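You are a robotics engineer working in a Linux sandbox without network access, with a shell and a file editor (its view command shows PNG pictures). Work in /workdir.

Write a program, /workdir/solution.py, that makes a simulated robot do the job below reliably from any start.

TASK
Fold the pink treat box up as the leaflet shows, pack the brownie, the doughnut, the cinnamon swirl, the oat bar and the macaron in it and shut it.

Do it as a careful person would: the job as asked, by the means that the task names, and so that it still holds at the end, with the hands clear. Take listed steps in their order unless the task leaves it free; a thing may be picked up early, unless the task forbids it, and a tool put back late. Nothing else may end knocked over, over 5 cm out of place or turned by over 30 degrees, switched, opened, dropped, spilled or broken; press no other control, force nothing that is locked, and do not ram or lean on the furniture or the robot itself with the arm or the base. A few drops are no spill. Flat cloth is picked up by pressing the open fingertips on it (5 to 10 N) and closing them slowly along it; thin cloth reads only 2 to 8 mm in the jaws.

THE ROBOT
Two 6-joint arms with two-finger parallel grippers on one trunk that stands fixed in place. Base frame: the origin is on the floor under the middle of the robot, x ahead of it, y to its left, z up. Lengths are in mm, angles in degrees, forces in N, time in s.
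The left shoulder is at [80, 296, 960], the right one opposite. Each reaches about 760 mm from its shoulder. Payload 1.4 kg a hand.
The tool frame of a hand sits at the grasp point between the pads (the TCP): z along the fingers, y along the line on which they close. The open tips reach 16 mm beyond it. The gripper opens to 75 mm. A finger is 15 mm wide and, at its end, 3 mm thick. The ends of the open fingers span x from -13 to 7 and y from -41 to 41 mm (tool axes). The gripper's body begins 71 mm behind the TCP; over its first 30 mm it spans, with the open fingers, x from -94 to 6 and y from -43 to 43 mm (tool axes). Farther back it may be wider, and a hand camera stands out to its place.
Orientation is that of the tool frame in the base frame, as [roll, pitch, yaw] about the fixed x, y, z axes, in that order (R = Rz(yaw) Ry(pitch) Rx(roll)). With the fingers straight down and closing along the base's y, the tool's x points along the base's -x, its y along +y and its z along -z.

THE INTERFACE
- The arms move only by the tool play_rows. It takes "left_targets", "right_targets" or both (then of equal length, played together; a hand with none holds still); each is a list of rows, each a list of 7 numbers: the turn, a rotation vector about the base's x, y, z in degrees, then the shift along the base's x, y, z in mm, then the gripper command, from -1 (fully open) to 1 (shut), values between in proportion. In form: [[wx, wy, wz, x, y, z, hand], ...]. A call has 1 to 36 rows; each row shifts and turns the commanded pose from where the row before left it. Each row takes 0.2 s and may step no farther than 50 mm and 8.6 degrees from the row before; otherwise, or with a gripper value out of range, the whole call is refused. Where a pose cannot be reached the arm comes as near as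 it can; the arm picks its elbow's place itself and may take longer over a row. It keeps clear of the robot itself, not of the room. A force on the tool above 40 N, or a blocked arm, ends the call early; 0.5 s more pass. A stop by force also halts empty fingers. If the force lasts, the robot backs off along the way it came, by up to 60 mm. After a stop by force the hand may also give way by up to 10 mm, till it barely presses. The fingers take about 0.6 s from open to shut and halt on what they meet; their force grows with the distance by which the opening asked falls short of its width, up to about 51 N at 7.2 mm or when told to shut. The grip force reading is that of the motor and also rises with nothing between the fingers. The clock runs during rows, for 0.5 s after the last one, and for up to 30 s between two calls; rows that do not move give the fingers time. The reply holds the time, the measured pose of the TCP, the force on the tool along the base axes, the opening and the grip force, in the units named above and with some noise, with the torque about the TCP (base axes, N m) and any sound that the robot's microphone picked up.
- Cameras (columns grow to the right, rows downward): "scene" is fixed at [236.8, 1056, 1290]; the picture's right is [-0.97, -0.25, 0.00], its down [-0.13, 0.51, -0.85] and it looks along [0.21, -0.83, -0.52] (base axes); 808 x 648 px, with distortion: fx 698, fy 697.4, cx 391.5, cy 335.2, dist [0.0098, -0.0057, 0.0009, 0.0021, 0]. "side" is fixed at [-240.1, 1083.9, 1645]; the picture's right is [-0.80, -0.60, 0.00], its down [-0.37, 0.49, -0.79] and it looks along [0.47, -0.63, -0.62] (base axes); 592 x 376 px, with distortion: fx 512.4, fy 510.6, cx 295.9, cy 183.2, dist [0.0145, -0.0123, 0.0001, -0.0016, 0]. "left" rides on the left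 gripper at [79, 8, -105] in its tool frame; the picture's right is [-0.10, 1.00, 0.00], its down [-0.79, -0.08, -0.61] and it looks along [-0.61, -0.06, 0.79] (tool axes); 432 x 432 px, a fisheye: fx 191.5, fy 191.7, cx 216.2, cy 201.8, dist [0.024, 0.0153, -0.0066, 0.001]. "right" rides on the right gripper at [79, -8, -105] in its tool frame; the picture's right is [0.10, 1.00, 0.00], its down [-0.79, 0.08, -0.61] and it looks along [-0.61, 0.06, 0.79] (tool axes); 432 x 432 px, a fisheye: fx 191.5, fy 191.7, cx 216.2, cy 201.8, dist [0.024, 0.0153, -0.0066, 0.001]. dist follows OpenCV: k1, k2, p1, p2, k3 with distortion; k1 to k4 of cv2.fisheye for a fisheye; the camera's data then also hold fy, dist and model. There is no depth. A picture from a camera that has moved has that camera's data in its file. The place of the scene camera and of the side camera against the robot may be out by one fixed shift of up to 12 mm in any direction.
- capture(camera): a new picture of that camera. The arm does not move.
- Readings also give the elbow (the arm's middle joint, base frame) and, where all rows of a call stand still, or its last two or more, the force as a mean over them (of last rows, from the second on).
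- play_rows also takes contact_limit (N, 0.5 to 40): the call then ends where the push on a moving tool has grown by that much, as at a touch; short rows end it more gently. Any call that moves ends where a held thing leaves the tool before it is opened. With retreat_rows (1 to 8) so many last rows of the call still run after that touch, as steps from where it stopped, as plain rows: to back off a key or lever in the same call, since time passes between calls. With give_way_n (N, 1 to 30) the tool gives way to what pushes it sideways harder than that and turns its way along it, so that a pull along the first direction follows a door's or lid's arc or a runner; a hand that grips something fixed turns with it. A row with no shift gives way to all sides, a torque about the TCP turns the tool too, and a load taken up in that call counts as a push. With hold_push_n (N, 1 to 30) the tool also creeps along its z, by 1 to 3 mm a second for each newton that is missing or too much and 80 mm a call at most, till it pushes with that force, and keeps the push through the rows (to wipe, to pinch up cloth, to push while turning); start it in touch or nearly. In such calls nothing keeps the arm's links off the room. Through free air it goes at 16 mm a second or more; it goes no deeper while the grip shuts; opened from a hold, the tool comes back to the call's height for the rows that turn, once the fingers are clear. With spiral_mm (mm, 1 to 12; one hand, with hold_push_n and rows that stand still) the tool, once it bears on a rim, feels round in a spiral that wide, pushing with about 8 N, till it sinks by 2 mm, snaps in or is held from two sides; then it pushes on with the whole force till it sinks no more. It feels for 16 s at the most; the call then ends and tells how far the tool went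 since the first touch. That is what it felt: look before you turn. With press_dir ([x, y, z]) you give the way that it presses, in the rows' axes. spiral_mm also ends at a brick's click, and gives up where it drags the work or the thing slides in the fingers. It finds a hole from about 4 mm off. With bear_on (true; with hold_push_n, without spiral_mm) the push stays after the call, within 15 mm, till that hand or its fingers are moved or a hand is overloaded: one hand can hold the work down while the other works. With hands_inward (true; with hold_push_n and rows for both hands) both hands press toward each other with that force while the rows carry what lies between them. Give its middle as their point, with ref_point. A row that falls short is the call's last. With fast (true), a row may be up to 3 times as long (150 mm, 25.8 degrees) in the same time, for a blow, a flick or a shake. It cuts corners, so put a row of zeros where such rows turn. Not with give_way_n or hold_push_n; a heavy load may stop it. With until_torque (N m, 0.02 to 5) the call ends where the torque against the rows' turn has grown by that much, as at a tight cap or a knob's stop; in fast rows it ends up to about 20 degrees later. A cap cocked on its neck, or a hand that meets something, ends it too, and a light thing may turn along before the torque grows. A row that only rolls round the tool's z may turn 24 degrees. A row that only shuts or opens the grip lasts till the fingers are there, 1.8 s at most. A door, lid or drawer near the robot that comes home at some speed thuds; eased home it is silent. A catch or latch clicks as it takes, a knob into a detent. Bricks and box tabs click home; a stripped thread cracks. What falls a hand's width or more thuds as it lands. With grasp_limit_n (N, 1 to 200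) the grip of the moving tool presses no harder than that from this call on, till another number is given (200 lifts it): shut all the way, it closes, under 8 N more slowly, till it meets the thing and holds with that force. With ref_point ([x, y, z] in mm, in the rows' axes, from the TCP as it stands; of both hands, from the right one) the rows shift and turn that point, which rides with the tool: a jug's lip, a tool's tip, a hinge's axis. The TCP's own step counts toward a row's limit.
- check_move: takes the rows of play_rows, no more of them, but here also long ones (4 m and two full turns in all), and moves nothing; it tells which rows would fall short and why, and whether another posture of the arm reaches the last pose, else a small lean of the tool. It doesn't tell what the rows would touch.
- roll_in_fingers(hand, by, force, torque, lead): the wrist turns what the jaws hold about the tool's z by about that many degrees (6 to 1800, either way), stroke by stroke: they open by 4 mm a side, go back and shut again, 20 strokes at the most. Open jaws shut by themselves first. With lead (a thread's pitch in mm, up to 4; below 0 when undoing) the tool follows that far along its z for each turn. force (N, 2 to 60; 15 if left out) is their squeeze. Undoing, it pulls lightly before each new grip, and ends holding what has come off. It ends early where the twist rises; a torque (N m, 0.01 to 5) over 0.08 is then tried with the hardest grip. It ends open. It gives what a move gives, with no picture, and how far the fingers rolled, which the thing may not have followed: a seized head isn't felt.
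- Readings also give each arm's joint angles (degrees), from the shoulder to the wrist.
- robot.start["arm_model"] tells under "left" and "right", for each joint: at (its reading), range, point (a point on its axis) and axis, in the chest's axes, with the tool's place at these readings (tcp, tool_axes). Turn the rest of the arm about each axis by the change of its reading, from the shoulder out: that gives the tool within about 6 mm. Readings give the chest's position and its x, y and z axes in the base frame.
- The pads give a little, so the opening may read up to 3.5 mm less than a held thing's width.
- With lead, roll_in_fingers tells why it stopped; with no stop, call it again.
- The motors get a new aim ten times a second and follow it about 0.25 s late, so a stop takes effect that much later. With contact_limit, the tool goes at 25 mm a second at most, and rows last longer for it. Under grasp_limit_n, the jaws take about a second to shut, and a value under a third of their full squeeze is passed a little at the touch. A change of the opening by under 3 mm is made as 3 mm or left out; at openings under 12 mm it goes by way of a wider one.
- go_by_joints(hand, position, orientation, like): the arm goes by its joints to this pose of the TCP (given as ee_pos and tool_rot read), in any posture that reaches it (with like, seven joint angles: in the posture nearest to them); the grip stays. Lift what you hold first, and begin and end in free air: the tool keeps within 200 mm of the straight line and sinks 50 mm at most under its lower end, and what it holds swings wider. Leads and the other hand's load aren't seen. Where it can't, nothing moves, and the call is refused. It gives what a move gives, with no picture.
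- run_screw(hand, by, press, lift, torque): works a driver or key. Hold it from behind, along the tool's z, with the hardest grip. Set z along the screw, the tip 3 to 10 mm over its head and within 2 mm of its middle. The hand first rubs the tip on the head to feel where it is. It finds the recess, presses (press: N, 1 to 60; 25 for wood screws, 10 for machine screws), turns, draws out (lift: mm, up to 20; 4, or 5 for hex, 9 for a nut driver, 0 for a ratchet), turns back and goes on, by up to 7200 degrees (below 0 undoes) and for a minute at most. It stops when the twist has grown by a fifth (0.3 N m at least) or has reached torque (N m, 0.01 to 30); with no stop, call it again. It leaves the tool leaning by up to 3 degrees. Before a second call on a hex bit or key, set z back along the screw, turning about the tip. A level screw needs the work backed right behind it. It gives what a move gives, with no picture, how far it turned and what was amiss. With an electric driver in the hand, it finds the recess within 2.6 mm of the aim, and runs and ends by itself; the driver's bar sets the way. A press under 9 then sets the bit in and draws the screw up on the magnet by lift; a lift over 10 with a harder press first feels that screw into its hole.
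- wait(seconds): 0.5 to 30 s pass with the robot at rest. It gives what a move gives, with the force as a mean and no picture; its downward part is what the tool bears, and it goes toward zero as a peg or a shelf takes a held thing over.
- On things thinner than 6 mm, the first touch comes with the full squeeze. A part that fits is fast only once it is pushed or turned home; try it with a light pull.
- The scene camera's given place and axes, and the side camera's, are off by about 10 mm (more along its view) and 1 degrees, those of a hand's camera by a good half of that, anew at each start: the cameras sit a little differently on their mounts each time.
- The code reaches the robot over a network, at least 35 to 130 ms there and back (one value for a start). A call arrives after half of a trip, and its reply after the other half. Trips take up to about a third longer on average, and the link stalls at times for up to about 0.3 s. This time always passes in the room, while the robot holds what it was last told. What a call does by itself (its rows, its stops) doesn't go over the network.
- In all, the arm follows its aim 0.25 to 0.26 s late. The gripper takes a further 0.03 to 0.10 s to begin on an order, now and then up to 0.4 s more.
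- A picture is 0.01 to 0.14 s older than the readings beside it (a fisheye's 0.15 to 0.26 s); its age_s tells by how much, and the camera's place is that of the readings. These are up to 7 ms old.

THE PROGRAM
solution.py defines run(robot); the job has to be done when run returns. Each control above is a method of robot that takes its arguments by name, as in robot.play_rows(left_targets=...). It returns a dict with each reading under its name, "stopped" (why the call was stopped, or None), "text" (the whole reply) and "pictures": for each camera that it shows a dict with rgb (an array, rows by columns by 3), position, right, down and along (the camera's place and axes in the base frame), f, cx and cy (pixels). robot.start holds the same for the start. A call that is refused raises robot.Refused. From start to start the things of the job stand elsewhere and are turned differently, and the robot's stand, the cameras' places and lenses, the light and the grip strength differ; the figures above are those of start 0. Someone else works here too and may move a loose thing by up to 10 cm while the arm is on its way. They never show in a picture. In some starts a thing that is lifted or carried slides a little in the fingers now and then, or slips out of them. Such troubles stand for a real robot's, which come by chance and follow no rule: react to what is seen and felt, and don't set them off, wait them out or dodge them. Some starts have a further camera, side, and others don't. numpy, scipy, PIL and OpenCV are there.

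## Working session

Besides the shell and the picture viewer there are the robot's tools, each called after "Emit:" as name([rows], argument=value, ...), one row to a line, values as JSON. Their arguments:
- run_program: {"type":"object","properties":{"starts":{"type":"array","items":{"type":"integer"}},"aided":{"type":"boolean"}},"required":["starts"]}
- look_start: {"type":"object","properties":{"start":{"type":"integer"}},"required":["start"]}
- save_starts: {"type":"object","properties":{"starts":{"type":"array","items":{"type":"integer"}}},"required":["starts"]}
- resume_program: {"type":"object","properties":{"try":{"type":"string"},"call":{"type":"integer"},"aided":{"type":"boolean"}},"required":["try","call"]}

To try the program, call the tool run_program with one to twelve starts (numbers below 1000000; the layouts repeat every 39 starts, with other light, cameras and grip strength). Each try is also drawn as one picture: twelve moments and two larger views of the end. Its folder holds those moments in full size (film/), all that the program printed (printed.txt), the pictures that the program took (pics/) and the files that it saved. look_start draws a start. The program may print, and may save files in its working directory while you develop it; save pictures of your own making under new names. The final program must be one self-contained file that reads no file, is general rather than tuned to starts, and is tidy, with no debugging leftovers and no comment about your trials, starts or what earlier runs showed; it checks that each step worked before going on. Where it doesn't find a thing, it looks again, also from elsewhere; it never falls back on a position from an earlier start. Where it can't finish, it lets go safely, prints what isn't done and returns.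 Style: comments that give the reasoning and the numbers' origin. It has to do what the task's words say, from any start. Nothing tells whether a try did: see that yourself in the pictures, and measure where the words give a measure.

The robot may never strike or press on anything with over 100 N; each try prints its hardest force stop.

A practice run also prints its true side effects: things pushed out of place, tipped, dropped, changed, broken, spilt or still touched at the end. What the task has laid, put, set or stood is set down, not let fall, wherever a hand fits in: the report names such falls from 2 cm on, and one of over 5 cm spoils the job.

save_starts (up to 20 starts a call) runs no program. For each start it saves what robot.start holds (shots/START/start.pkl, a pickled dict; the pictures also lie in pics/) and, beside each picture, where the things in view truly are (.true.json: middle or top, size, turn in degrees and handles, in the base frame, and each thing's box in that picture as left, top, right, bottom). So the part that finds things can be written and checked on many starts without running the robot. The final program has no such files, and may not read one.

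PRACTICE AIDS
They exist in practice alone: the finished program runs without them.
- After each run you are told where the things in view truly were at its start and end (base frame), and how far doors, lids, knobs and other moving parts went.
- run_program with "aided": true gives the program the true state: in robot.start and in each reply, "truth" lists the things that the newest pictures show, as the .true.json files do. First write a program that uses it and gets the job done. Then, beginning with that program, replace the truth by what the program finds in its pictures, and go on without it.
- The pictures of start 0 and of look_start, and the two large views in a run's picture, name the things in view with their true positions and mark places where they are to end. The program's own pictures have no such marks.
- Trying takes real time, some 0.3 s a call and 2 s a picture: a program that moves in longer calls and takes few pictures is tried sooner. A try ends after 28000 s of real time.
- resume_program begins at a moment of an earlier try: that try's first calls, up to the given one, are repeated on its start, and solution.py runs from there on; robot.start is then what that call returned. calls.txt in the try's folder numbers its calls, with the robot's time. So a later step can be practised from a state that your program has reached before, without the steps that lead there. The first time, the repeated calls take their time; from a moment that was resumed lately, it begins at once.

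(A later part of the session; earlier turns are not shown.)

Emit:
run_program(starts=[195,196,197,198,199,200,201,202,203,204,205,206])

```text
start 195: the program ran to its end; ended at 1330 s after 764 calls; force stops 0; side effects: none; picture: runs/115_start195/film.png
truly, at the start (base frame, mm): pink treat box middle [440.0, 357.0, 741.0], turned -30.0 degrees; brownie middle [532.0, -56.0, 766.0], turned 117.0 degrees; pink treat box inside top [441.0, 358.0, 743.0], turned -30.0 degrees; doughnut middle [455.0, -89.0, 763.0], turned 113.0 degrees; cinnamon swirl middle [376.0, -123.0, 763.0], turned 153.0 degrees; oat bar middle [471.0, 29.0, 763.0], turned -160.0 degrees; macaron middle [361.0, -17.0, 764.0], turned 113.0 degrees; pink treat box inner wall middle [358.0, 214.0, 741.0], turned to -0.0 degrees (shut 90.0, open 0.0); pink treat box wall top middle [372.0, 239.0, 741.0], turned to -0.0 degrees (shut 90.0, open 0.0); pink treat box front wall middle [387.0, 265.0, 741.0], turned to -0.0 degrees (shut 90.0, open 0.0); pink treat box left front ear middle [281.0, 327.0, 741.0], turned to -0.0 degrees (shut 90.0, open 0.0); pink treat box right front ear middle [494.0, 205.0, 741.0], turned to -0.0 degrees (shut 90.0, open 0.0); pink treat box left side middle [333.0, 418.0, 741.0], turned to 0.0 degrees (shut 90.0, open 0.0); pink treat box right side middle [547.0, 296.0, 741.0], turned to 0.0 degrees (shut 90.0, open 0.0); serving board middle [435.0, -38.0, 746.0], turned 113.0 degrees; pink treat box back wall middle [492.0, 449.0, 741.0], turned to -0.0 degrees (shut 90.0, open 0.0)
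truly, at the end (base frame, mm): pink treat box middle [383.0, 166.0, 741.0], turned -1.0 degrees; brownie middle [339.0, 150.0, 757.0], turned 179.0 degrees; pink treat box inside top [383.0, 168.0, 743.0], turned -1.0 degrees; doughnut middle [331.0, 208.0, 754.0], turned 98.0 degrees; cinnamon swirl middle [434.0, 204.0, 754.0], turned 49.0 degrees; oat bar middle [418.0, 143.0, 754.0], turned 179.0 degrees; macaron middle [384.0, 212.0, 755.0], turned -22.0 degrees; pink treat box left back ear middle [317.0, 243.0, 768.0], turned to 89.5 degrees (shut 90.0, open 0.0); pink treat box back wall middle [384.0, 246.0, 768.0], turned to 88.4 degrees (shut 90.0, open 0.0); pink treat box right back ear middle [451.0, 241.0, 768.0], turned to 89.5 degrees (shut 90.0, open 0.0); pink treat box lid middle [383.0, 173.0, 793.0], turned to 92.9 degrees (shut 90.0, open 0.0); pink treat box left lid wing middle [294.0, 171.0, 773.0], turned to 97.3 degrees (shut 90.0, open 0.0); pink treat box left side middle [286.0, 168.0, 768.0], turned to 89.5 degrees (shut 90.0, open 0.0); pink treat box right lid wing middle [471.0, 168.0, 773.0], turned to 101.6 degrees (shut 90.0, open 0.0); pink treat box right side middle [480.0, 165.0, 768.0], turned to 89.7 degrees (shut 90.0, open 0.0); pink treat box wall top middle [382.0, 90.0, 795.0], turned to 88.2 degrees (shut 90.0, open 0.0)
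truly, parts that move: pink treat box inner wall turns from 90 (shut) to 0 (open) degrees: -0 at the start, -0 to 124.8 on the way, 91 at the end; pink treat box wall top turns from 90 (shut) to 0 (open) degrees: -0 at the start, -0.2 to 93.2 on the way, 88.2 at the end; pink treat box front wall turns from 90 (shut) to 0 (open) degrees: -0 at the start, -0.1 to 90.8 on the way, 89.5 at the end; pink treat box left front ear turns from 90 (shut) to 0 (open) degrees: -0 at the start, -0.2 to 151.1 on the way, 89.6 at the end; pink treat box right front ear turns from 90 (shut) to 0 (open) degrees: -0 at the start, -1.2 to 151.4 on the way, 89.6 at the end; pink treat box left side turns from 90 (shut) to 0 (open) degrees: 0 at the start, 0 to 134.2 on the way, 89.5 at the end; pink treat box right side turns from 90 (shut) to 0 (open) degrees: 0 at the start, 0 to 134.2 on the way, 89.7 at the end; pink treat box back wall turns from 90 (shut) to 0 (open) degrees: -0 at the start, -0.9 to 90.5 on the way, 88.4 at the end
fold the lid's left wing: the box is out of reach
The box is folded, packed and shut.

start 196: the program ran to its end; ended at 1269 s after 749 calls; force stops 0; side effects: none; picture: runs/115_start196/film.png
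truly, at the start (base frame, mm): pink treat box middle [395.0, 230.0, 741.0], turned -2.0 degrees; brownie middle [275.0, -77.0, 766.0], turned -86.0 degrees; pink treat box inside top [395.0, 232.0, 743.0], turned -2.0 degrees; doughnut middle [360.0, -76.0, 763.0], turned -90.0 degrees; cinnamon swirl middle [445.0, -76.0, 763.0], turned -50.0 degrees; oat bar middle [299.0, -180.0, 763.0], turned -3.0 degrees; macaron middle [419.0, -179.0, 764.0], turned -90.0 degrees; pink treat box left side middle [272.0, 235.0, 741.0], turned to 0.0 degrees (shut 90.0, open 0.0); pink treat box front wall middle [391.0, 125.0, 741.0], turned to -0.0 degrees (shut 90.0, open 0.0); pink treat box left front ear middle [268.0, 130.0, 741.0], turned to -0.0 degrees (shut 90.0, open 0.0); pink treat box wall top middle [390.0, 95.0, 741.0], turned to -0.0 degrees (shut 90.0, open 0.0); pink treat box inner wall middle [389.0, 65.0, 741.0], turned to -0.0 degrees (shut 90.0, open 0.0); pink treat box back wall middle [400.0, 336.0, 741.0], turned to -0.0 degrees (shut 90.0, open 0.0); pink treat box left back ear middle [277.0, 340.0, 741.0], turned to 0.0 degrees (shut 90.0, open 0.0); pink treat box right side middle [518.0, 225.0, 741.0], turned to 0.0 degrees (shut 90.0, open 0.0); pink treat box right front ear middle [514.0, 120.0, 741.0], turned to -0.0 degrees (shut 90.0, open 0.0)
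truly, at the end (base frame, mm): pink treat box middle [386.0, 89.0, 741.0], turned -2.0 degrees; brownie middle [340.0, 74.0, 757.0], turned -92.0 degrees; pink treat box inside top [386.0, 90.0, 743.0], turned -2.0 degrees; doughnut middle [337.0, 134.0, 754.0], turned -88.0 degrees; cinnamon swirl middle [444.0, 127.0, 754.0], turned -52.0 degrees; oat bar middle [427.0, 67.0, 754.0], turned -4.0 degrees; macaron middle [388.0, 138.0, 755.0], turned -17.0 degrees; pink treat box left back ear middle [322.0, 167.0, 768.0], turned to 89.5 degrees (shut 90.0, open 0.0); pink treat box back wall middle [389.0, 169.0, 768.0], turned to 87.7 degrees (shut 90.0, open 0.0); serving board middle [358.0, -131.0, 746.0], turned -90.0 degrees; pink treat box right back ear middle [457.0, 161.0, 768.0], turned to 89.5 degrees (shut 90.0, open 0.0); pink treat box lid middle [386.0, 96.0, 793.0], turned to 93.6 degrees (shut 90.0, open 0.0); pink treat box left lid wing middle [296.0, 97.0, 772.0], turned to 96.0 degrees (shut 90.0, open 0.0); pink treat box left side middle [289.0, 93.0, 768.0], turned to 89.5 degrees (shut 90.0, open 0.0); pink treat box right lid wing middle [475.0, 89.0, 773.0], turned to 99.3 degrees (shut 90.0, open 0.0); pink treat box right side middle [483.0, 84.0, 768.0], turned to 89.6 degrees (shut 90.0, open 0.0)
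truly, parts that move: pink treat box left side turns from 90 (shut) to 0 (open) degrees: 0 at the start, 0 to 134.8 on the way, 89.5 at the end; pink treat box front wall turns from 90 (shut) to 0 (open) degrees: -0 at the start, -0.1 to 91 on the way, 89.5 at the end; pink treat box left front ear turns from 90 (shut) to 0 (open) degrees: -0 at the start, -0.8 to 154.4 on the way, 89.6 at the end; pink treat box wall top turns from 90 (shut) to 0 (open) degrees: -0 at the start, -0.1 to 90.4 on the way, 88 at the end; pink treat box inner wall turns from 90 (shut) to 0 (open) degrees: -0 at the start, -0 to 125.9 on the way, 91.2 at the end; pink treat box back wall turns from 90 (shut) to 0 (open) degrees: -0 at the start, -0.1 to 90.5 on the way, 87.7 at the end; pink treat box left back ear turns from 90 (shut) to 0 (open) degrees: 0 at the start, -0.8 to 154.1 on the way, 89.5 at the end; pink treat box right side turns from 90 (shut) to 0 (open) degrees: 0 at the start, 0 to 135 on the way, 89.6 at the end
The box is folded, packed and shut.

start 197: the program ran to its end; ended at 1418 s after 856 calls; force stops 2, the hardest at 40 N; side effects: none; picture: runs/115_start197/film.png
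truly, at the start (base frame, mm): pink treat box middle [512.0, 190.0, 741.0], turned 34.0 degrees; brownie middle [436.0, -80.0, 766.0], turned -85.0 degrees; pink treat box inside top [511.0, 192.0, 743.0], turned 34.0 degrees; doughnut middle [521.0, -78.0, 763.0], turned -89.0 degrees; cinnamon swirl middle [606.0, -77.0, 763.0], turned -49.0 degrees; oat bar middle [461.0, -182.0, 763.0], turned -2.0 degrees; macaron middle [581.0, -181.0, 764.0], turned -89.0 degrees; pink treat box left back ear middle [351.0, 209.0, 741.0], turned to 0.0 degrees (shut 90.0, open 0.0); pink treat box left side middle [410.0, 121.0, 741.0], turned to 0.0 degrees (shut 90.0, open 0.0); pink treat box left lid wing middle [301.0, 301.0, 741.0], turned to 0.0 degrees (shut 90.0, open 0.0); pink treat box left front ear middle [469.0, 35.0, 741.0], turned to -0.0 degrees (shut 90.0, open 0.0); pink treat box back wall middle [452.0, 278.0, 741.0], turned to -0.0 degrees (shut 90.0, open 0.0); pink treat box lid middle [396.0, 361.0, 741.0], turned to -0.0 degrees (shut 90.0, open 0.0); serving board middle [520.0, -133.0, 746.0], turned -89.0 degrees; pink treat box front wall middle [571.0, 103.0, 741.0], turned to -0.0 degrees (shut 90.0, open 0.0); pink treat box wall top middle [588.0, 78.0, 741.0], turned to -0.0 degrees (shut 90.0, open 0.0)
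truly, at the end (base frame, mm): pink treat box middle [412.0, 88.0, 741.0], turned -2.0 degrees; brownie middle [367.0, 70.0, 757.0], turned -2.0 degrees; pink treat box inside top [412.0, 89.0, 743.0], turned -2.0 degrees; doughnut middle [365.0, 130.0, 754.0], turned -74.0 degrees; cinnamon swirl middle [458.0, 120.0, 754.0], turned -64.0 degrees; oat bar middle [449.0, 68.0, 754.0], turned -3.0 degrees; macaron middle [411.0, 136.0, 755.0], turned -16.0 degrees; pink treat box left back ear middle [347.0, 166.0, 768.0], turned to 89.5 degrees (shut 90.0, open 0.0); pink treat box back wall middle [414.0, 168.0, 768.0], turned to 87.8 degrees (shut 90.0, open 0.0); pink treat box right back ear middle [481.0, 162.0, 768.0], turned to 89.5 degrees (shut 90.0, open 0.0); serving board middle [520.0, -133.0, 746.0], turned -89.0 degrees; pink treat box lid middle [412.0, 95.0, 792.0], turned to 94.4 degrees (shut 90.0, open 0.0); pink treat box left lid wing middle [322.0, 95.0, 771.0], turned to 97.0 degrees (shut 90.0, open 0.0); pink treat box left side middle [315.0, 90.0, 768.0], turned to 89.6 degrees (shut 90.0, open 0.0); pink treat box right lid wing middle [501.0, 90.0, 771.0], turned to 99.0 degrees (shut 90.0, open 0.0); pink treat box right side middle [508.0, 85.0, 768.0], turned to 89.6 degrees (shut 90.0, open 0.0)
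truly, parts that move: pink treat box left back ear turns from 90 (shut) to 0 (open) degrees: 0 at the start, -0.9 to 154.4 on the way, 89.5 at the end; pink treat box left side turns from 90 (shut) to 0 (open) degrees: 0 at the start, 0 to 135 on the way, 89.6 at the end; pink treat box left lid wing turns from 90 (shut) to 0 (open) degrees: 0 at the start, 0 to 163.8 on the way, 97 at the end; pink treat box left front ear turns from 90 (shut) to 0 (open) degrees: -0 at the start, -0.9 to 153.4 on the way, 89.6 at the end; pink treat box back wall turns from 90 (shut) to 0 (open) degrees: -0 at the start, -1 to 90.5 on the way, 87.8 at the end; pink treat box lid turns from 90 (shut) to 0 (open) degrees: -0 at the start, -0.6 to 94.4 on the way, 94.4 at the end; pink treat box front wall turns from 90 (shut) to 0 (open) degrees: -0 at the start, -0.1 to 90.7 on the way, 89.5 at the end; pink treat box wall top turns from 90 (shut) to 0 (open) degrees: -0 at the start, -0.1 to 94.4 on the way, 89.3 at the end
The box is folded, packed and shut.

start 198: the program ran to its end; ended at 1288 s after 780 calls; force stops 0; side effects: none; picture: runs/115_start198/film.png
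truly, at the start (base frame, mm): pink treat box middle [379.0, 255.0, 741.0], turned 37.0 degrees; brownie middle [556.0, -131.0, 766.0], turned 115.0 degrees; pink treat box inside top [377.0, 256.0, 743.0], turned 37.0 degrees; doughnut middle [477.0, -161.0, 763.0], turned 111.0 degrees; cinnamon swirl middle [397.0, -192.0, 763.0], turned 151.0 degrees; oat bar middle [498.0, -43.0, 763.0], turned -162.0 degrees; macaron middle [386.0, -86.0, 764.0], turned 111.0 degrees; pink treat box left side middle [281.0, 180.0, 741.0], turned to 0.0 degrees (shut 90.0, open 0.0); pink treat box left front ear middle [345.0, 96.0, 741.0], turned to -0.0 degrees (shut 90.0, open 0.0); pink treat box left back ear middle [217.0, 263.0, 741.0], turned to 0.0 degrees (shut 90.0, open 0.0); pink treat box front wall middle [443.0, 171.0, 741.0], turned to -0.0 degrees (shut 90.0, open 0.0); pink treat box wall top middle [461.0, 147.0, 741.0], turned to -0.0 degrees (shut 90.0, open 0.0); pink treat box back wall middle [314.0, 339.0, 741.0], turned to -0.0 degrees (shut 90.0, open 0.0); pink treat box inner wall middle [479.0, 124.0, 741.0], turned to -0.0 degrees (shut 90.0, open 0.0); pink treat box left lid wing middle [162.0, 353.0, 741.0], turned to 0.0 degrees (shut 90.0, open 0.0); pink treat box right side middle [476.0, 330.0, 741.0], turned to -0.0 degrees (shut 90.0, open 0.0)
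truly, at the end (base frame, mm): pink treat box middle [379.0, 80.0, 741.0], turned -1.0 degrees; brownie middle [334.0, 65.0, 757.0], turned 179.0 degrees; pink treat box inside top [379.0, 82.0, 743.0], turned -1.0 degrees; doughnut middle [328.0, 124.0, 754.0], turned 34.0 degrees; cinnamon swirl middle [440.0, 122.0, 754.0], turned 151.0 degrees; oat bar middle [418.0, 60.0, 754.0], turned 179.0 degrees; macaron middle [381.0, 135.0, 755.0], turned 108.0 degrees; pink treat box left back ear middle [313.0, 157.0, 768.0], turned to 89.5 degrees (shut 90.0, open 0.0); pink treat box back wall middle [380.0, 161.0, 768.0], turned to 87.7 degrees (shut 90.0, open 0.0); pink treat box right back ear middle [447.0, 156.0, 768.0], turned to 89.5 degrees (shut 90.0, open 0.0); serving board middle [459.0, -110.0, 746.0], turned 111.0 degrees; pink treat box lid middle [379.0, 87.0, 793.0], turned to 93.2 degrees (shut 90.0, open 0.0); pink treat box left lid wing middle [289.0, 85.0, 773.0], turned to 95.6 degrees (shut 90.0, open 0.0); pink treat box left side middle [282.0, 82.0, 768.0], turned to 89.6 degrees (shut 90.0, open 0.0); pink treat box right lid wing middle [469.0, 83.0, 773.0], turned to 96.8 degrees (shut 90.0, open 0.0); pink treat box wall top middle [378.0, 4.0, 795.0], turned to 88.9 degrees (shut 90.0, open 0.0)
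truly, parts that move: pink treat box left side turns from 90 (shut) to 0 (open) degrees: 0 at the start, 0 to 134 on the way, 89.6 at the end; pink treat box left front ear turns from 90 (shut) to 0 (open) degrees: -0 at the start, -0.1 to 154.5 on the way, 89.6 at the end; pink treat box left back ear turns from 90 (shut) to 0 (open) degrees: 0 at the start, -0.1 to 154.4 on the way, 89.5 at the end; pink treat box front wall turns from 90 (shut) to 0 (open) degrees: -0 at the start, -0.1 to 90.6 on the way, 89.5 at the end; pink treat box wall top turns from 90 (shut) to 0 (open) degrees: -0 at the start, -0.1 to 94.2 on the way, 88.9 at the end; pink treat box back wall turns from 90 (shut) to 0 (open) degrees: -0 at the start, -0.4 to 90.5 on the way, 87.7 at the end; pink treat box inner wall turns from 90 (shut) to 0 (open) degrees: -0 at the start, -0 to 125.5 on the way, 90.3 at the end; pink treat box left lid wing turns from 90 (shut) to 0 (open) degrees: 0 at the start, 0 to 161.6 on the way, 95.6 at the end
pack treat 3 of 5: right arm: stopped in row 9 (right hand): the held thing left the tool; the commanded pose is now the measured one
The box is folded, packed and shut.

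start 199: the program ran to its end; ended at 1327 s after 761 calls; force stops 0; side effects: none; picture: runs/115_start199/film.png
truly, at the start (base frame, mm): pink treat box middle [385.0, 275.0, 741.0], turned 0.0 degrees; brownie middle [514.0, -97.0, 766.0], turned 86.0 degrees; pink treat box inside top [385.0, 277.0, 743.0], turned 0.0 degrees; doughnut middle [430.0, -85.0, 763.0], turned 82.0 degrees; cinnamon swirl middle [346.0, -72.0, 763.0], turned 122.0 degrees; oat bar middle [506.0, 8.0, 763.0], turned 169.0 degrees; macaron middle [388.0, 25.0, 764.0], turned 82.0 degrees; pink treat box left front ear middle [262.0, 170.0, 741.0], turned to -0.0 degrees (shut 90.0, open 0.0); pink treat box wall top middle [385.0, 140.0, 741.0], turned to -0.0 degrees (shut 90.0, open 0.0); pink treat box front wall middle [385.0, 169.0, 741.0], turned to -0.0 degrees (shut 90.0, open 0.0); pink treat box inner wall middle [385.0, 110.0, 741.0], turned to -0.0 degrees (shut 90.0, open 0.0); pink treat box left side middle [262.0, 275.0, 741.0], turned to 0.0 degrees (shut 90.0, open 0.0); pink treat box right front ear middle [508.0, 170.0, 741.0], turned to -0.0 degrees (shut 90.0, open 0.0); pink treat box left back ear middle [262.0, 380.0, 741.0], turned to 0.0 degrees (shut 90.0, open 0.0); serving board middle [440.0, -31.0, 746.0], turned 82.0 degrees; pink treat box back wall middle [385.0, 381.0, 741.0], turned to -0.0 degrees (shut 90.0, open 0.0)
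truly, at the end (base frame, mm): pink treat box middle [382.0, 159.0, 741.0], turned -1.0 degrees; brownie middle [337.0, 143.0, 757.0], turned 90.0 degrees; pink treat box inside top [382.0, 161.0, 743.0], turned -1.0 degrees; doughnut middle [328.0, 203.0, 754.0], turned 39.0 degrees; cinnamon swirl middle [432.0, 198.0, 754.0], turned 47.0 degrees; oat bar middle [413.0, 138.0, 754.0], turned 180.0 degrees; macaron middle [381.0, 205.0, 755.0], turned -10.0 degrees; pink treat box left back ear middle [315.0, 236.0, 768.0], turned to 89.5 degrees (shut 90.0, open 0.0); pink treat box back wall middle [382.0, 239.0, 768.0], turned to 87.8 degrees (shut 90.0, open 0.0); pink treat box right back ear middle [450.0, 235.0, 768.0], turned to 89.5 degrees (shut 90.0, open 0.0); pink treat box lid middle [382.0, 166.0, 793.0], turned to 93.4 degrees (shut 90.0, open 0.0); pink treat box left lid wing middle [292.0, 164.0, 773.0], turned to 97.0 degrees (shut 90.0, open 0.0); pink treat box left side middle [285.0, 160.0, 768.0], turned to 89.5 degrees (shut 90.0, open 0.0); pink treat box right lid wing middle [470.0, 162.0, 773.0], turned to 100.7 degrees (shut 90.0, open 0.0); pink treat box right side middle [478.0, 158.0, 768.0], turned to 89.5 degrees (shut 90.0, open 0.0); pink treat box wall top middle [381.0, 83.0, 795.0], turned to 88.6 degrees (shut 90.0, open 0.0)
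truly, parts that move: pink treat box left front ear turns from 90 (shut) to 0 (open) degrees: -0 at the start, -0.7 to 152.9 on the way, 89.6 at the end; pink treat box wall top turns from 90 (shut) to 0 (open) degrees: -0 at the start, -0.2 to 93.2 on the way, 88.6 at the end; pink treat box front wall turns from 90 (shut) to 0 (open) degrees: -0 at the start, -0.1 to 90.8 on the way, 89.5 at the end; pink treat box inner wall turns from 90 (shut) to 0 (open) degrees: -0 at the start, -0 to 124.3 on the way, 90.7 at the end; pink treat box left side turns from 90 (shut) to 0 (open) degrees: 0 at the start, 0 to 134.8 on the way, 89.5 at the end; pink treat box right front ear turns from 90 (shut) to 0 (open) degrees: -0 at the start, -1.3 to 153.5 on the way, 89.6 at the end; pink treat box left back ear turns from 90 (shut) to 0 (open) degrees: 0 at the start, -0.7 to 153.3 on the way, 89.5 at the end; pink treat box back wall turns from 90 (shut) to 0 (open) degrees: -0 at the start, -0.4 to 90.5 on the way, 87.8 at the end
pack treat 3 of 5: the doughnut is not between the fingers
The box is folded, packed and shut.

start 200: the program ran to its end; ended at 1328 s after 772 calls; force stops 1, the hardest at 40 N; side effects: none; picture: runs/115_start200/film.png
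truly, at the start (base frame, mm): pink treat box middle [437.0, 215.0, 741.0], turned -10.0 degrees; brownie middle [257.0, -102.0, 766.0], turned -86.0 degrees; pink treat box inside top [437.0, 217.0, 743.0], turned -10.0 degrees; doughnut middle [342.0, -102.0, 763.0], turned -90.0 degrees; cinnamon swirl middle [427.0, -101.0, 763.0], turned -50.0 degrees; oat bar middle [281.0, -205.0, 763.0], turned -3.0 degrees; macaron middle [401.0, -204.0, 764.0], turned -90.0 degrees; serving board middle [340.0, -157.0, 746.0], turned -90.0 degrees; pink treat box left front ear middle [297.0, 133.0, 741.0], turned to -0.0 degrees (shut 90.0, open 0.0); pink treat box wall top middle [413.0, 82.0, 741.0], turned to -0.0 degrees (shut 90.0, open 0.0); pink treat box inner wall middle [408.0, 53.0, 741.0], turned to -0.0 degrees (shut 90.0, open 0.0); pink treat box front wall middle [418.0, 111.0, 741.0], turned to -0.0 degrees (shut 90.0, open 0.0); pink treat box left side middle [315.0, 236.0, 741.0], turned to 0.0 degrees (shut 90.0, open 0.0); pink treat box right front ear middle [540.0, 91.0, 741.0], turned to -0.0 degrees (shut 90.0, open 0.0); pink treat box left back ear middle [333.0, 340.0, 741.0], turned to 0.0 degrees (shut 90.0, open 0.0); pink treat box right side middle [558.0, 194.0, 741.0], turned to 0.0 degrees (shut 90.0, open 0.0)
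truly, at the end (base frame, mm): pink treat box middle [390.0, 95.0, 741.0], turned -2.0 degrees; brownie middle [344.0, 81.0, 757.0], turned -91.0 degrees; pink treat box inside top [390.0, 97.0, 743.0], turned -2.0 degrees; doughnut middle [343.0, 140.0, 754.0], turned -74.0 degrees; cinnamon swirl middle [449.0, 134.0, 754.0], turned -50.0 degrees; oat bar middle [426.0, 73.0, 754.0], turned -4.0 degrees; macaron middle [394.0, 145.0, 755.0], turned -11.0 degrees; serving board middle [340.0, -157.0, 746.0], turned -90.0 degrees; pink treat box left back ear middle [325.0, 173.0, 768.0], turned to 89.5 degrees (shut 90.0, open 0.0); pink treat box back wall middle [392.0, 175.0, 768.0], turned to 87.8 degrees (shut 90.0, open 0.0); pink treat box right back ear middle [460.0, 169.0, 768.0], turned to 89.5 degrees (shut 90.0, open 0.0); pink treat box lid middle [391.0, 102.0, 792.0], turned to 93.9 degrees (shut 90.0, open 0.0); pink treat box left lid wing middle [301.0, 102.0, 772.0], turned to 96.2 degrees (shut 90.0, open 0.0); pink treat box left side middle [294.0, 98.0, 768.0], turned to 89.5 degrees (shut 90.0, open 0.0); pink treat box right lid wing middle [480.0, 97.0, 772.0], turned to 97.8 degrees (shut 90.0, open 0.0); pink treat box right side middle [487.0, 92.0, 768.0], turned to 89.7 degrees (shut 90.0, open 0.0)
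truly, parts that move: pink treat box left front ear turns from 90 (shut) to 0 (open) degrees: -0 at the start, -2 to 154.2 on the way, 89.6 at the end; pink treat box wall top turns from 90 (shut) to 0 (open) degrees: -0 at the start, -0.1 to 89.5 on the way, 88 at the end; pink treat box inner wall turns from 90 (shut) to 0 (open) degrees: -0 at the start, -0 to 124.6 on the way, 91.2 at the end; pink treat box front wall turns from 90 (shut) to 0 (open) degrees: -0 at the start, -0.1 to 90.9 on the way, 89.5 at the end; pink treat box left side turns from 90 (shut) to 0 (open) degrees: 0 at the start, 0 to 136 on the way, 89.5 at the end; pink treat box right front ear turns from 90 (shut) to 0 (open) degrees: -0 at the start, -1.5 to 146.6 on the way, 89.6 at the end; pink treat box left back ear turns from 90 (shut) to 0 (open) degrees: 0 at the start, -2.1 to 154.1 on the way, 89.5 at the end; pink treat box right side turns from 90 (shut) to 0 (open) degrees: 0 at the start, 0 to 135 on the way, 89.7 at the end
The box is folded, packed and shut.

start 201: the program ran to its end; ended at 1269 s after 749 calls; force stops 0; side effects: none; picture: runs/115_start201/film.png
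truly, at the start (base frame, mm): pink treat box middle [454.0, 242.0, 741.0], turned 27.0 degrees; brownie middle [376.0, -36.0, 766.0], turned -79.0 degrees; pink treat box inside top [453.0, 244.0, 743.0], turned 27.0 degrees; doughnut middle [459.0, -25.0, 763.0], turned -83.0 degrees; cinnamon swirl middle [544.0, -14.0, 763.0], turned -43.0 degrees; oat bar middle [412.0, -135.0, 763.0], turned 4.0 degrees; macaron middle [531.0, -119.0, 764.0], turned -83.0 degrees; pink treat box left side middle [344.0, 187.0, 741.0], turned to 0.0 degrees (shut 90.0, open 0.0); pink treat box left back ear middle [297.0, 281.0, 741.0], turned to 0.0 degrees (shut 90.0, open 0.0); pink treat box left front ear middle [391.0, 93.0, 741.0], turned to -0.0 degrees (shut 90.0, open 0.0); pink treat box back wall middle [406.0, 337.0, 741.0], turned to -0.0 degrees (shut 90.0, open 0.0); pink treat box front wall middle [501.0, 148.0, 741.0], turned to -0.0 degrees (shut 90.0, open 0.0); pink treat box left lid wing middle [259.0, 379.0, 741.0], turned to 0.0 degrees (shut 90.0, open 0.0); pink treat box wall top middle [515.0, 121.0, 741.0], turned to -0.0 degrees (shut 90.0, open 0.0); pink treat box lid middle [361.0, 426.0, 741.0], turned to 0.0 degrees (shut 90.0, open 0.0); pink treat box inner wall middle [528.0, 95.0, 741.0], turned to -0.0 degrees (shut 90.0, open 0.0)
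truly, at the end (base frame, mm): pink treat box middle [395.0, 102.0, 741.0], turned -1.0 degrees; brownie middle [350.0, 87.0, 757.0], turned -2.0 degrees; pink treat box inside top [395.0, 104.0, 743.0], turned -1.0 degrees; doughnut middle [348.0, 147.0, 754.0], turned -76.0 degrees; cinnamon swirl middle [448.0, 140.0, 754.0], turned -12.0 degrees; oat bar middle [432.0, 85.0, 754.0], turned -1.0 degrees; macaron middle [397.0, 153.0, 755.0], turned -8.0 degrees; pink treat box left back ear middle [329.0, 180.0, 768.0], turned to 89.5 degrees (shut 90.0, open 0.0); pink treat box back wall middle [397.0, 182.0, 768.0], turned to 87.7 degrees (shut 90.0, open 0.0); pink treat box right back ear middle [464.0, 177.0, 768.0], turned to 89.5 degrees (shut 90.0, open 0.0); pink treat box lid middle [395.0, 109.0, 793.0], turned to 93.1 degrees (shut 90.0, open 0.0); pink treat box left lid wing middle [306.0, 108.0, 773.0], turned to 96.6 degrees (shut 90.0, open 0.0); pink treat box left side middle [299.0, 104.0, 768.0], turned to 89.6 degrees (shut 90.0, open 0.0); pink treat box right lid wing middle [484.0, 105.0, 773.0], turned to 97.8 degrees (shut 90.0, open 0.0); serving board middle [465.0, -80.0, 746.0], turned -83.0 degrees; pink treat box right side middle [492.0, 100.0, 768.0], turned to 89.7 degrees (shut 90.0, open 0.0)
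truly, parts that move: pink treat box left side turns from 90 (shut) to 0 (open) degrees: 0 at the start, 0 to 135 on the way, 89.6 at the end; pink treat box left back ear turns from 90 (shut) to 0 (open) degrees: 0 at the start, -0.9 to 150.2 on the way, 89.5 at the end; pink treat box left front ear turns from 90 (shut) to 0 (open) degrees: -0 at the start, -1 to 153.2 on the way, 89.6 at the end; pink treat box back wall turns from 90 (shut) to 0 (open) degrees: -0 at the start, -0.4 to 90.5 on the way, 87.7 at the end; pink treat box front wall turns from 90 (shut) to 0 (open) degrees: -0 at the start, -0.1 to 90.9 on the way, 89.5 at the end; pink treat box left lid wing turns from 90 (shut) to 0 (open) degrees: 0 at the start, 0 to 163.3 on the way, 96.6 at the end; pink treat box wall top turns from 90 (shut) to 0 (open) degrees: -0 at the start, -0.1 to 94.4 on the way, 89 at the end; pink treat box lid turns from 90 (shut) to 0 (open) degrees: 0 at the start, -0.4 to 93.1 on the way, 93.1 at the end
The box is folded, packed and shut.

start 202: the program ran to its end; ended at 1285 s after 774 calls; force stops 0; side effects: none; picture: runs/115_start202/film.png
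truly, at the start (base frame, mm): pink treat box middle [416.0, 267.0, 741.0], turned 38.0 degrees; brownie middle [547.0, -132.0, 766.0], turned 101.0 degrees; pink treat box inside top [415.0, 269.0, 743.0], turned 38.0 degrees; doughnut middle [463.0, -143.0, 763.0], turned 97.0 degrees; cinnamon swirl middle [378.0, -154.0, 763.0], turned 137.0 degrees; oat bar middle [510.0, -33.0, 763.0], turned -176.0 degrees; macaron middle [391.0, -48.0, 764.0], turned 97.0 degrees; pink treat box left side middle [318.0, 192.0, 741.0], turned to 0.0 degrees (shut 90.0, open 0.0); pink treat box left front ear middle [382.0, 109.0, 741.0], turned to -0.0 degrees (shut 90.0, open 0.0); pink treat box left back ear middle [255.0, 276.0, 741.0], turned to 0.0 degrees (shut 90.0, open 0.0); pink treat box front wall middle [480.0, 183.0, 741.0], turned to -0.0 degrees (shut 90.0, open 0.0); pink treat box wall top middle [499.0, 160.0, 741.0], turned to -0.0 degrees (shut 90.0, open 0.0); pink treat box back wall middle [352.0, 351.0, 741.0], turned to -0.0 degrees (shut 90.0, open 0.0); pink treat box inner wall middle [517.0, 136.0, 741.0], turned to -0.0 degrees (shut 90.0, open 0.0); pink treat box right side middle [514.0, 342.0, 741.0], turned to 0.0 degrees (shut 90.0, open 0.0); pink treat box left lid wing middle [199.0, 365.0, 741.0], turned to 0.0 degrees (shut 90.0, open 0.0)
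truly, at the end (base frame, mm): pink treat box middle [396.0, 115.0, 741.0], turned 0.0 degrees; brownie middle [352.0, 98.0, 757.0], turned 179.0 degrees; pink treat box inside top [396.0, 117.0, 743.0], turned 0.0 degrees; doughnut middle [343.0, 158.0, 754.0], turned 100.0 degrees; cinnamon swirl middle [443.0, 158.0, 754.0], turned 17.0 degrees; oat bar middle [432.0, 95.0, 754.0], turned 180.0 degrees; macaron middle [395.0, 165.0, 755.0], turned 8.0 degrees; pink treat box left back ear middle [329.0, 191.0, 768.0], turned to 89.5 degrees (shut 90.0, open 0.0); pink treat box back wall middle [396.0, 195.0, 768.0], turned to 88.1 degrees (shut 90.0, open 0.0); pink treat box right back ear middle [464.0, 191.0, 768.0], turned to 89.5 degrees (shut 90.0, open 0.0); pink treat box lid middle [396.0, 122.0, 792.0], turned to 93.4 degrees (shut 90.0, open 0.0); pink treat box left lid wing middle [305.0, 119.0, 772.0], turned to 93.4 degrees (shut 90.0, open 0.0); pink treat box left side middle [299.0, 115.0, 768.0], turned to 89.5 degrees (shut 90.0, open 0.0); serving board middle [462.0, -87.0, 746.0], turned 98.0 degrees; pink treat box right lid wing middle [485.0, 118.0, 772.0], turned to 98.0 degrees (shut 90.0, open 0.0); pink treat box right side middle [493.0, 114.0, 768.0], turned to 89.7 degrees (shut 90.0, open 0.0)
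truly, parts that move: pink treat box left side turns from 90 (shut) to 0 (open) degrees: 0 at the start, 0 to 134.9 on the way, 89.5 at the end; pink treat box left front ear turns from 90 (shut) to 0 (open) degrees: -0 at the start, -0.8 to 153.9 on the way, 89.6 at the end; pink treat box left back ear turns from 90 (shut) to 0 (open) degrees: 0 at the start, -0.8 to 154.5 on the way, 89.5 at the end; pink treat box front wall turns from 90 (shut) to 0 (open) degrees: -0 at the start, -0.1 to 91.3 on the way, 89.5 at the end; pink treat box wall top turns from 90 (shut) to 0 (open) degrees: -0 at the start, -0.2 to 93.5 on the way, 88 at the end; pink treat box back wall turns from 90 (shut) to 0 (open) degrees: -0 at the start, -0.7 to 90.5 on the way, 88.1 at the end; pink treat box inner wall turns from 90 (shut) to 0 (open) degrees: -0 at the start, -0 to 125.1 on the way, 91.2 at the end; pink treat box right side turns from 90 (shut) to 0 (open) degrees: 0 at the start, 0 to 134.2 on the way, 89.7 at the end
pack treat 2 of 5: the cinnamon swirl is not between the fingers
The box is folded, packed and shut.

start 203: the program ran to its end; ended at 1343 s after 774 calls; force stops 1, the hardest at 40 N; side effects: none; picture: runs/115_start203/film.png
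truly, at the start (base frame, mm): pink treat box middle [469.0, 239.0, 741.0], turned 18.0 degrees; brownie middle [440.0, -39.0, 766.0], turned -70.0 degrees; pink treat box inside top [469.0, 240.0, 743.0], turned 18.0 degrees; doughnut middle [521.0, -16.0, 763.0], turned -74.0 degrees; cinnamon swirl middle [603.0, 7.0, 763.0], turned -34.0 degrees; oat bar middle [490.0, -132.0, 763.0], turned 13.0 degrees; macaron middle [605.0, -99.0, 764.0], turned -74.0 degrees; pink treat box left side middle [352.0, 201.0, 741.0], turned to 0.0 degrees (shut 90.0, open 0.0); pink treat box left front ear middle [384.0, 101.0, 741.0], turned to -0.0 degrees (shut 90.0, open 0.0); pink treat box left back ear middle [320.0, 301.0, 741.0], turned to 0.0 degrees (shut 90.0, open 0.0); serving board middle [534.0, -69.0, 746.0], turned -74.0 degrees; pink treat box front wall middle [502.0, 138.0, 741.0], turned to -0.0 degrees (shut 90.0, open 0.0); pink treat box back wall middle [437.0, 340.0, 741.0], turned to -0.0 degrees (shut 90.0, open 0.0); pink treat box wall top middle [511.0, 110.0, 741.0], turned to -0.0 degrees (shut 90.0, open 0.0); pink treat box left lid wing middle [298.0, 404.0, 741.0], turned to 0.0 degrees (shut 90.0, open 0.0); pink treat box inner wall middle [520.0, 82.0, 741.0], turned to -0.0 degrees (shut 90.0, open 0.0)
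truly, at the end (base frame, mm): pink treat box middle [414.0, 113.0, 741.0], turned -2.0 degrees; brownie middle [369.0, 96.0, 757.0], turned -1.0 degrees; pink treat box inside top [414.0, 114.0, 743.0], turned -2.0 degrees; doughnut middle [366.0, 157.0, 754.0], turned -58.0 degrees; cinnamon swirl middle [463.0, 147.0, 754.0], turned 33.0 degrees; oat bar middle [452.0, 93.0, 754.0], turned -1.0 degrees; macaron middle [415.0, 163.0, 755.0], turned -1.0 degrees; pink treat box left back ear middle [349.0, 191.0, 768.0], turned to 89.5 degrees (shut 90.0, open 0.0); pink treat box back wall middle [417.0, 193.0, 768.0], turned to 87.7 degrees (shut 90.0, open 0.0); pink treat box right back ear middle [484.0, 187.0, 768.0], turned to 89.5 degrees (shut 90.0, open 0.0); pink treat box left lid wing middle [325.0, 119.0, 773.0], turned to 97.5 degrees (shut 90.0, open 0.0); pink treat box lid middle [415.0, 120.0, 793.0], turned to 93.5 degrees (shut 90.0, open 0.0); pink treat box left side middle [318.0, 115.0, 768.0], turned to 89.5 degrees (shut 90.0, open 0.0); pink treat box right lid wing middle [503.0, 114.0, 773.0], turned to 99.4 degrees (shut 90.0, open 0.0); pink treat box right side middle [511.0, 110.0, 768.0], turned to 89.9 degrees (shut 90.0, open 0.0); pink treat box wall top middle [412.0, 37.0, 795.0], turned to 87.9 degrees (shut 90.0, open 0.0)
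truly, parts that move: pink treat box left side turns from 90 (shut) to 0 (open) degrees: 0 at the start, 0 to 135.1 on the way, 89.5 at the end; pink treat box left front ear turns from 90 (shut) to 0 (open) degrees: -0 at the start, -1 to 147.6 on the way, 89.6 at the end; pink treat box left back ear turns from 90 (shut) to 0 (open) degrees: 0 at the start, -1.1 to 151 on the way, 89.5 at the end; pink treat box front wall turns from 90 (shut) to 0 (open) degrees: -0 at the start, -0.1 to 90.7 on the way, 89.5 at the end; pink treat box back wall turns from 90 (shut) to 0 (open) degrees: -0 at the start, -0.7 to 90.5 on the way, 87.7 at the end; pink treat box wall top turns from 90 (shut) to 0 (open) degrees: -0 at the start, -0.2 to 91.6 on the way, 87.9 at the end; pink treat box left lid wing turns from 90 (shut) to 0 (open) degrees: 0 at the start, 0 to 164.6 on the way, 97.5 at the end; pink treat box inner wall turns from 90 (shut) to 0 (open) degrees: -0 at the start, -0.1 to 125.4 on the way, 91.4 at the end
The box is folded, packed and shut.

start 204: the program ran to its end; ended at 1334 s after 779 calls; force stops 0; side effects: none; picture: runs/115_start204/film.png
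truly, at the start (base frame, mm): pink treat box middle [522.0, 224.0, 741.0], turned -35.0 degrees; brownie middle [401.0, -80.0, 766.0], turned -85.0 degrees; pink treat box inside top [523.0, 225.0, 743.0], turned -35.0 degrees; doughnut middle [486.0, -79.0, 763.0], turned -89.0 degrees; cinnamon swirl middle [571.0, -78.0, 763.0], turned -49.0 degrees; oat bar middle [426.0, -183.0, 763.0], turned -2.0 degrees; macaron middle [546.0, -181.0, 764.0], turned -89.0 degrees; pink treat box left front ear middle [361.0, 207.0, 741.0], turned to -0.0 degrees (shut 90.0, open 0.0); pink treat box wall top middle [445.0, 112.0, 741.0], turned to -0.0 degrees (shut 90.0, open 0.0); pink treat box inner wall middle [428.0, 88.0, 741.0], turned to -0.0 degrees (shut 90.0, open 0.0); pink treat box front wall middle [462.0, 136.0, 741.0], turned to -0.0 degrees (shut 90.0, open 0.0); pink treat box left side middle [420.0, 293.0, 741.0], turned to 0.0 degrees (shut 90.0, open 0.0); pink treat box right front ear middle [563.0, 67.0, 741.0], turned to -0.0 degrees (shut 90.0, open 0.0); pink treat box left back ear middle [480.0, 380.0, 741.0], turned to 0.0 degrees (shut 90.0, open 0.0); pink treat box right side middle [623.0, 154.0, 741.0], turned to 0.0 degrees (shut 90.0, open 0.0); pink treat box back wall middle [582.0, 311.0, 741.0], turned to -0.0 degrees (shut 90.0, open 0.0)
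truly, at the end (base frame, mm): pink treat box middle [410.0, 94.0, 741.0], turned -2.0 degrees; brownie middle [365.0, 76.0, 757.0], turned -1.0 degrees; pink treat box inside top [410.0, 96.0, 743.0], turned -2.0 degrees; doughnut middle [364.0, 136.0, 754.0], turned -76.0 degrees; cinnamon swirl middle [471.0, 136.0, 754.0], turned -33.0 degrees; oat bar middle [446.0, 74.0, 754.0], turned -2.0 degrees; macaron middle [413.0, 145.0, 755.0], turned -16.0 degrees; pink treat box left back ear middle [345.0, 172.0, 768.0], turned to 89.5 degrees (shut 90.0, open 0.0); pink treat box back wall middle [412.0, 174.0, 768.0], turned to 87.8 degrees (shut 90.0, open 0.0); pink treat box right back ear middle [479.0, 168.0, 768.0], turned to 89.5 degrees (shut 90.0, open 0.0); serving board middle [485.0, -134.0, 746.0], turned -89.0 degrees; pink treat box left lid wing middle [321.0, 101.0, 771.0], turned to 98.5 degrees (shut 90.0, open 0.0); pink treat box lid middle [410.0, 101.0, 791.0], turned to 94.7 degrees (shut 90.0, open 0.0); pink treat box left side middle [313.0, 97.0, 768.0], turned to 89.7 degrees (shut 90.0, open 0.0); pink treat box right lid wing middle [499.0, 96.0, 771.0], turned to 98.0 degrees (shut 90.0, open 0.0); pink treat box right side middle [506.0, 91.0, 768.0], turned to 89.9 degrees (shut 90.0, open 0.0)
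truly, parts that move: pink treat box left front ear turns from 90 (shut) to 0 (open) degrees: -0 at the start, -2.4 to 150 on the way, 89.6 at the end; pink treat box wall top turns from 90 (shut) to 0 (open) degrees: -0 at the start, -0 to 92.2 on the way, 87.8 at the end; pink treat box inner wall turns from 90 (shut) to 0 (open) degrees: -0 at the start, -0 to 125.9 on the way, 91.4 at the end; pink treat box front wall turns from 90 (shut) to 0 (open) degrees: -0 at the start, -0.1 to 90.7 on the way, 89.5 at the end; pink treat box left side turns from 90 (shut) to 0 (open) degrees: 0 at the start, 0 to 136.3 on the way, 89.7 at the end; pink treat box right front ear turns from 90 (shut) to 0 (open) degrees: -0 at the start, -0.9 to 150.1 on the way, 89.6 at the end; pink treat box left back ear turns from 90 (shut) to 0 (open) degrees: 0 at the start, -2.5 to 149.7 on the way, 89.5 at the end; pink treat box right side turns from 90 (shut) to 0 (open) degrees: 0 at the start, 0 to 134.9 on the way, 89.9 at the end
The box is folded, packed and shut.

start 205: the program ran to its end; ended at 1292 s after 752 calls; force stops 0; side effects: none; picture: runs/115_start205/film.png
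truly, at the start (base frame, mm): pink treat box middle [435.0, 113.0, 741.0], turned 4.0 degrees; brownie middle [411.0, -189.0, 766.0], turned -87.0 degrees; pink treat box inside top [435.0, 115.0, 743.0], turned 4.0 degrees; doughnut middle [496.0, -190.0, 763.0], turned -91.0 degrees; cinnamon swirl middle [581.0, -192.0, 763.0], turned -51.0 degrees; oat bar middle [432.0, -292.0, 763.0], turned -4.0 degrees; macaron middle [552.0, -295.0, 764.0], turned -91.0 degrees; pink treat box left front ear middle [319.0, 0.0, 741.0], turned to -0.0 degrees (shut 90.0, open 0.0); pink treat box left side middle [312.0, 104.0, 741.0], turned to -0.0 degrees (shut 90.0, open 0.0); serving board middle [493.0, -245.0, 746.0], turned -91.0 degrees; pink treat box front wall middle [442.0, 8.0, 741.0], turned to -0.0 degrees (shut 90.0, open 0.0); pink treat box left back ear middle [305.0, 209.0, 741.0], turned to 0.0 degrees (shut 90.0, open 0.0); pink treat box wall top middle [444.0, -22.0, 741.0], turned to -0.0 degrees (shut 90.0, open 0.0); pink treat box inner wall middle [446.0, -52.0, 741.0], turned to -0.0 degrees (shut 90.0, open 0.0); pink treat box back wall middle [427.0, 219.0, 741.0], turned to -0.0 degrees (shut 90.0, open 0.0); pink treat box left lid wing middle [308.0, 314.0, 741.0], turned to 0.0 degrees (shut 90.0, open 0.0)
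truly, at the end (base frame, mm): pink treat box middle [403.0, 81.0, 741.0], turned -2.0 degrees; brownie middle [358.0, 65.0, 757.0], turned -2.0 degrees; pink treat box inside top [403.0, 83.0, 743.0], turned -2.0 degrees; doughnut middle [353.0, 122.0, 754.0], turned -90.0 degrees; cinnamon swirl middle [460.0, 120.0, 754.0], turned -22.0 degrees; oat bar middle [439.0, 59.0, 754.0], turned -3.0 degrees; macaron middle [403.0, 128.0, 755.0], turned -18.0 degrees; serving board middle [493.0, -246.0, 746.0], turned -91.0 degrees; pink treat box left back ear middle [338.0, 159.0, 768.0], turned to 89.5 degrees (shut 90.0, open 0.0); pink treat box back wall middle [406.0, 161.0, 768.0], turned to 87.7 degrees (shut 90.0, open 0.0); pink treat box right back ear middle [473.0, 155.0, 768.0], turned to 89.5 degrees (shut 90.0, open 0.0); pink treat box lid middle [403.0, 88.0, 793.0], turned to 93.3 degrees (shut 90.0, open 0.0); pink treat box left lid wing middle [314.0, 88.0, 773.0], turned to 96.7 degrees (shut 90.0, open 0.0); pink treat box left side middle [306.0, 85.0, 768.0], turned to 89.5 degrees (shut 90.0, open 0.0); pink treat box right lid wing middle [492.0, 82.0, 773.0], turned to 98.8 degrees (shut 90.0, open 0.0); pink treat box right side middle [500.0, 78.0, 768.0], turned to 89.6 degrees (shut 90.0, open 0.0)
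truly, parts that move: pink treat box left front ear turns from 90 (shut) to 0 (open) degrees: -0 at the start, -0.3 to 153.7 on the way, 89.6 at the end; pink treat box left side turns from 90 (shut) to 0 (open) degrees: -0 at the start, -0 to 134.2 on the way, 89.5 at the end; pink treat box front wall turns from 90 (shut) to 0 (open) degrees: -0 at the start, -0.1 to 90.7 on the way, 89.5 at the end; pink treat box left back ear turns from 90 (shut) to 0 (open) degrees: 0 at the start, -1.6 to 154 on the way, 89.5 at the end; pink treat box wall top turns from 90 (shut) to 0 (open) degrees: -0 at the start, -0.1 to 93.3 on the way, 88.4 at the end; pink treat box inner wall turns from 90 (shut) to 0 (open) degrees: -0 at the start, -0 to 125.1 on the way, 90.9 at the end; pink treat box back wall turns from 90 (shut) to 0 (open) degrees: -0 at the start, -0.9 to 90.5 on the way, 87.7 at the end; pink treat box left lid wing turns from 90 (shut) to 0 (open) degrees: 0 at the start, 0 to 163.3 on the way, 96.7 at the end
The box is folded, packed and shut.

start 206: the program ran to its end; ended at 1372 s after 835 calls; force stops 0; side effects: none; picture: runs/115_start206/film.png
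truly, at the start (base frame, mm): pink treat box middle [429.0, 221.0, 741.0], turned -16.0 degrees; brownie middle [323.0, -75.0, 766.0], turned -82.0 degrees; pink treat box inside top [430.0, 223.0, 743.0], turned -16.0 degrees; doughnut middle [408.0, -69.0, 763.0], turned -86.0 degrees; cinnamon swirl middle [493.0, -62.0, 763.0], turned -46.0 degrees; oat bar middle [354.0, -176.0, 763.0], turned 1.0 degrees; macaron middle [474.0, -167.0, 764.0], turned -86.0 degrees; pink treat box left front ear middle [282.0, 155.0, 741.0], turned to -0.0 degrees (shut 90.0, open 0.0); pink treat box left side middle [311.0, 256.0, 741.0], turned to 0.0 degrees (shut 90.0, open 0.0); pink treat box front wall middle [400.0, 119.0, 741.0], turned to -0.0 degrees (shut 90.0, open 0.0); pink treat box wall top middle [391.0, 91.0, 741.0], turned to -0.0 degrees (shut 90.0, open 0.0); pink treat box inner wall middle [383.0, 63.0, 741.0], turned to -0.0 degrees (shut 90.0, open 0.0); pink treat box left back ear middle [341.0, 356.0, 741.0], turned to 0.0 degrees (shut 90.0, open 0.0); pink treat box back wall middle [459.0, 323.0, 741.0], turned to -0.0 degrees (shut 90.0, open 0.0); pink treat box right front ear middle [518.0, 86.0, 741.0], turned to -0.0 degrees (shut 90.0, open 0.0); pink treat box right side middle [548.0, 186.0, 741.0], turned to 0.0 degrees (shut 90.0, open 0.0)
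truly, at the end (base frame, mm): pink treat box middle [381.0, 90.0, 741.0], turned -1.0 degrees; brownie middle [336.0, 75.0, 757.0], turned -1.0 degrees; pink treat box inside top [381.0, 91.0, 743.0], turned -1.0 degrees; doughnut middle [334.0, 131.0, 754.0], turned -79.0 degrees; cinnamon swirl middle [438.0, 129.0, 754.0], turned -31.0 degrees; oat bar middle [422.0, 69.0, 754.0], turned -1.0 degrees; macaron middle [384.0, 142.0, 755.0], turned -5.0 degrees; pink treat box left back ear middle [315.0, 167.0, 768.0], turned to 89.6 degrees (shut 90.0, open 0.0); pink treat box back wall middle [382.0, 170.0, 768.0], turned to 87.7 degrees (shut 90.0, open 0.0); serving board middle [410.0, -124.0, 746.0], turned -86.0 degrees; pink treat box right back ear middle [449.0, 164.0, 768.0], turned to 89.5 degrees (shut 90.0, open 0.0); pink treat box lid middle [381.0, 97.0, 793.0], turned to 93.6 degrees (shut 90.0, open 0.0); pink treat box left lid wing middle [291.0, 95.0, 772.0], turned to 94.8 degrees (shut 90.0, open 0.0); pink treat box left side middle [284.0, 91.0, 768.0], turned to 89.5 degrees (shut 90.0, open 0.0); pink treat box right lid wing middle [470.0, 92.0, 773.0], turned to 99.6 degrees (shut 90.0, open 0.0); pink treat box right side middle [477.0, 88.0, 768.0], turned to 89.9 degrees (shut 90.0, open 0.0)
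truly, parts that move: pink treat box left front ear turns from 90 (shut) to 0 (open) degrees: -0 at the start, -0.6 to 153.8 on the way, 89.6 at the end; pink treat box left side turns from 90 (shut) to 0 (open) degrees: 0 at the start, 0 to 134.6 on the way, 89.5 at the end; pink treat box front wall turns from 90 (shut) to 0 (open) degrees: -0 at the start, -0.1 to 91.8 on the way, 89.5 at the end; pink treat box wall top turns from 90 (shut) to 0 (open) degrees: -0 at the start, -0.1 to 89.4 on the way, 88 at the end; pink treat box inner wall turns from 90 (shut) to 0 (open) degrees: -0 at the start, -0 to 124.7 on the way, 91.3 at the end; pink treat box left back ear turns from 90 (shut) to 0 (open) degrees: 0 at the start, -0.9 to 153.9 on the way, 89.6 at the end; pink treat box back wall turns from 90 (shut) to 0 (open) degrees: -0 at the start, -0.9 to 90.5 on the way, 87.7 at the end; pink treat box right front ear turns from 90 (shut) to 0 (open) degrees: -0 at the start, -0.5 to 152.7 on the way, 89.6 at the end
lock the front wall: the box does not stay in its place
The box is folded, packed and shut.
```

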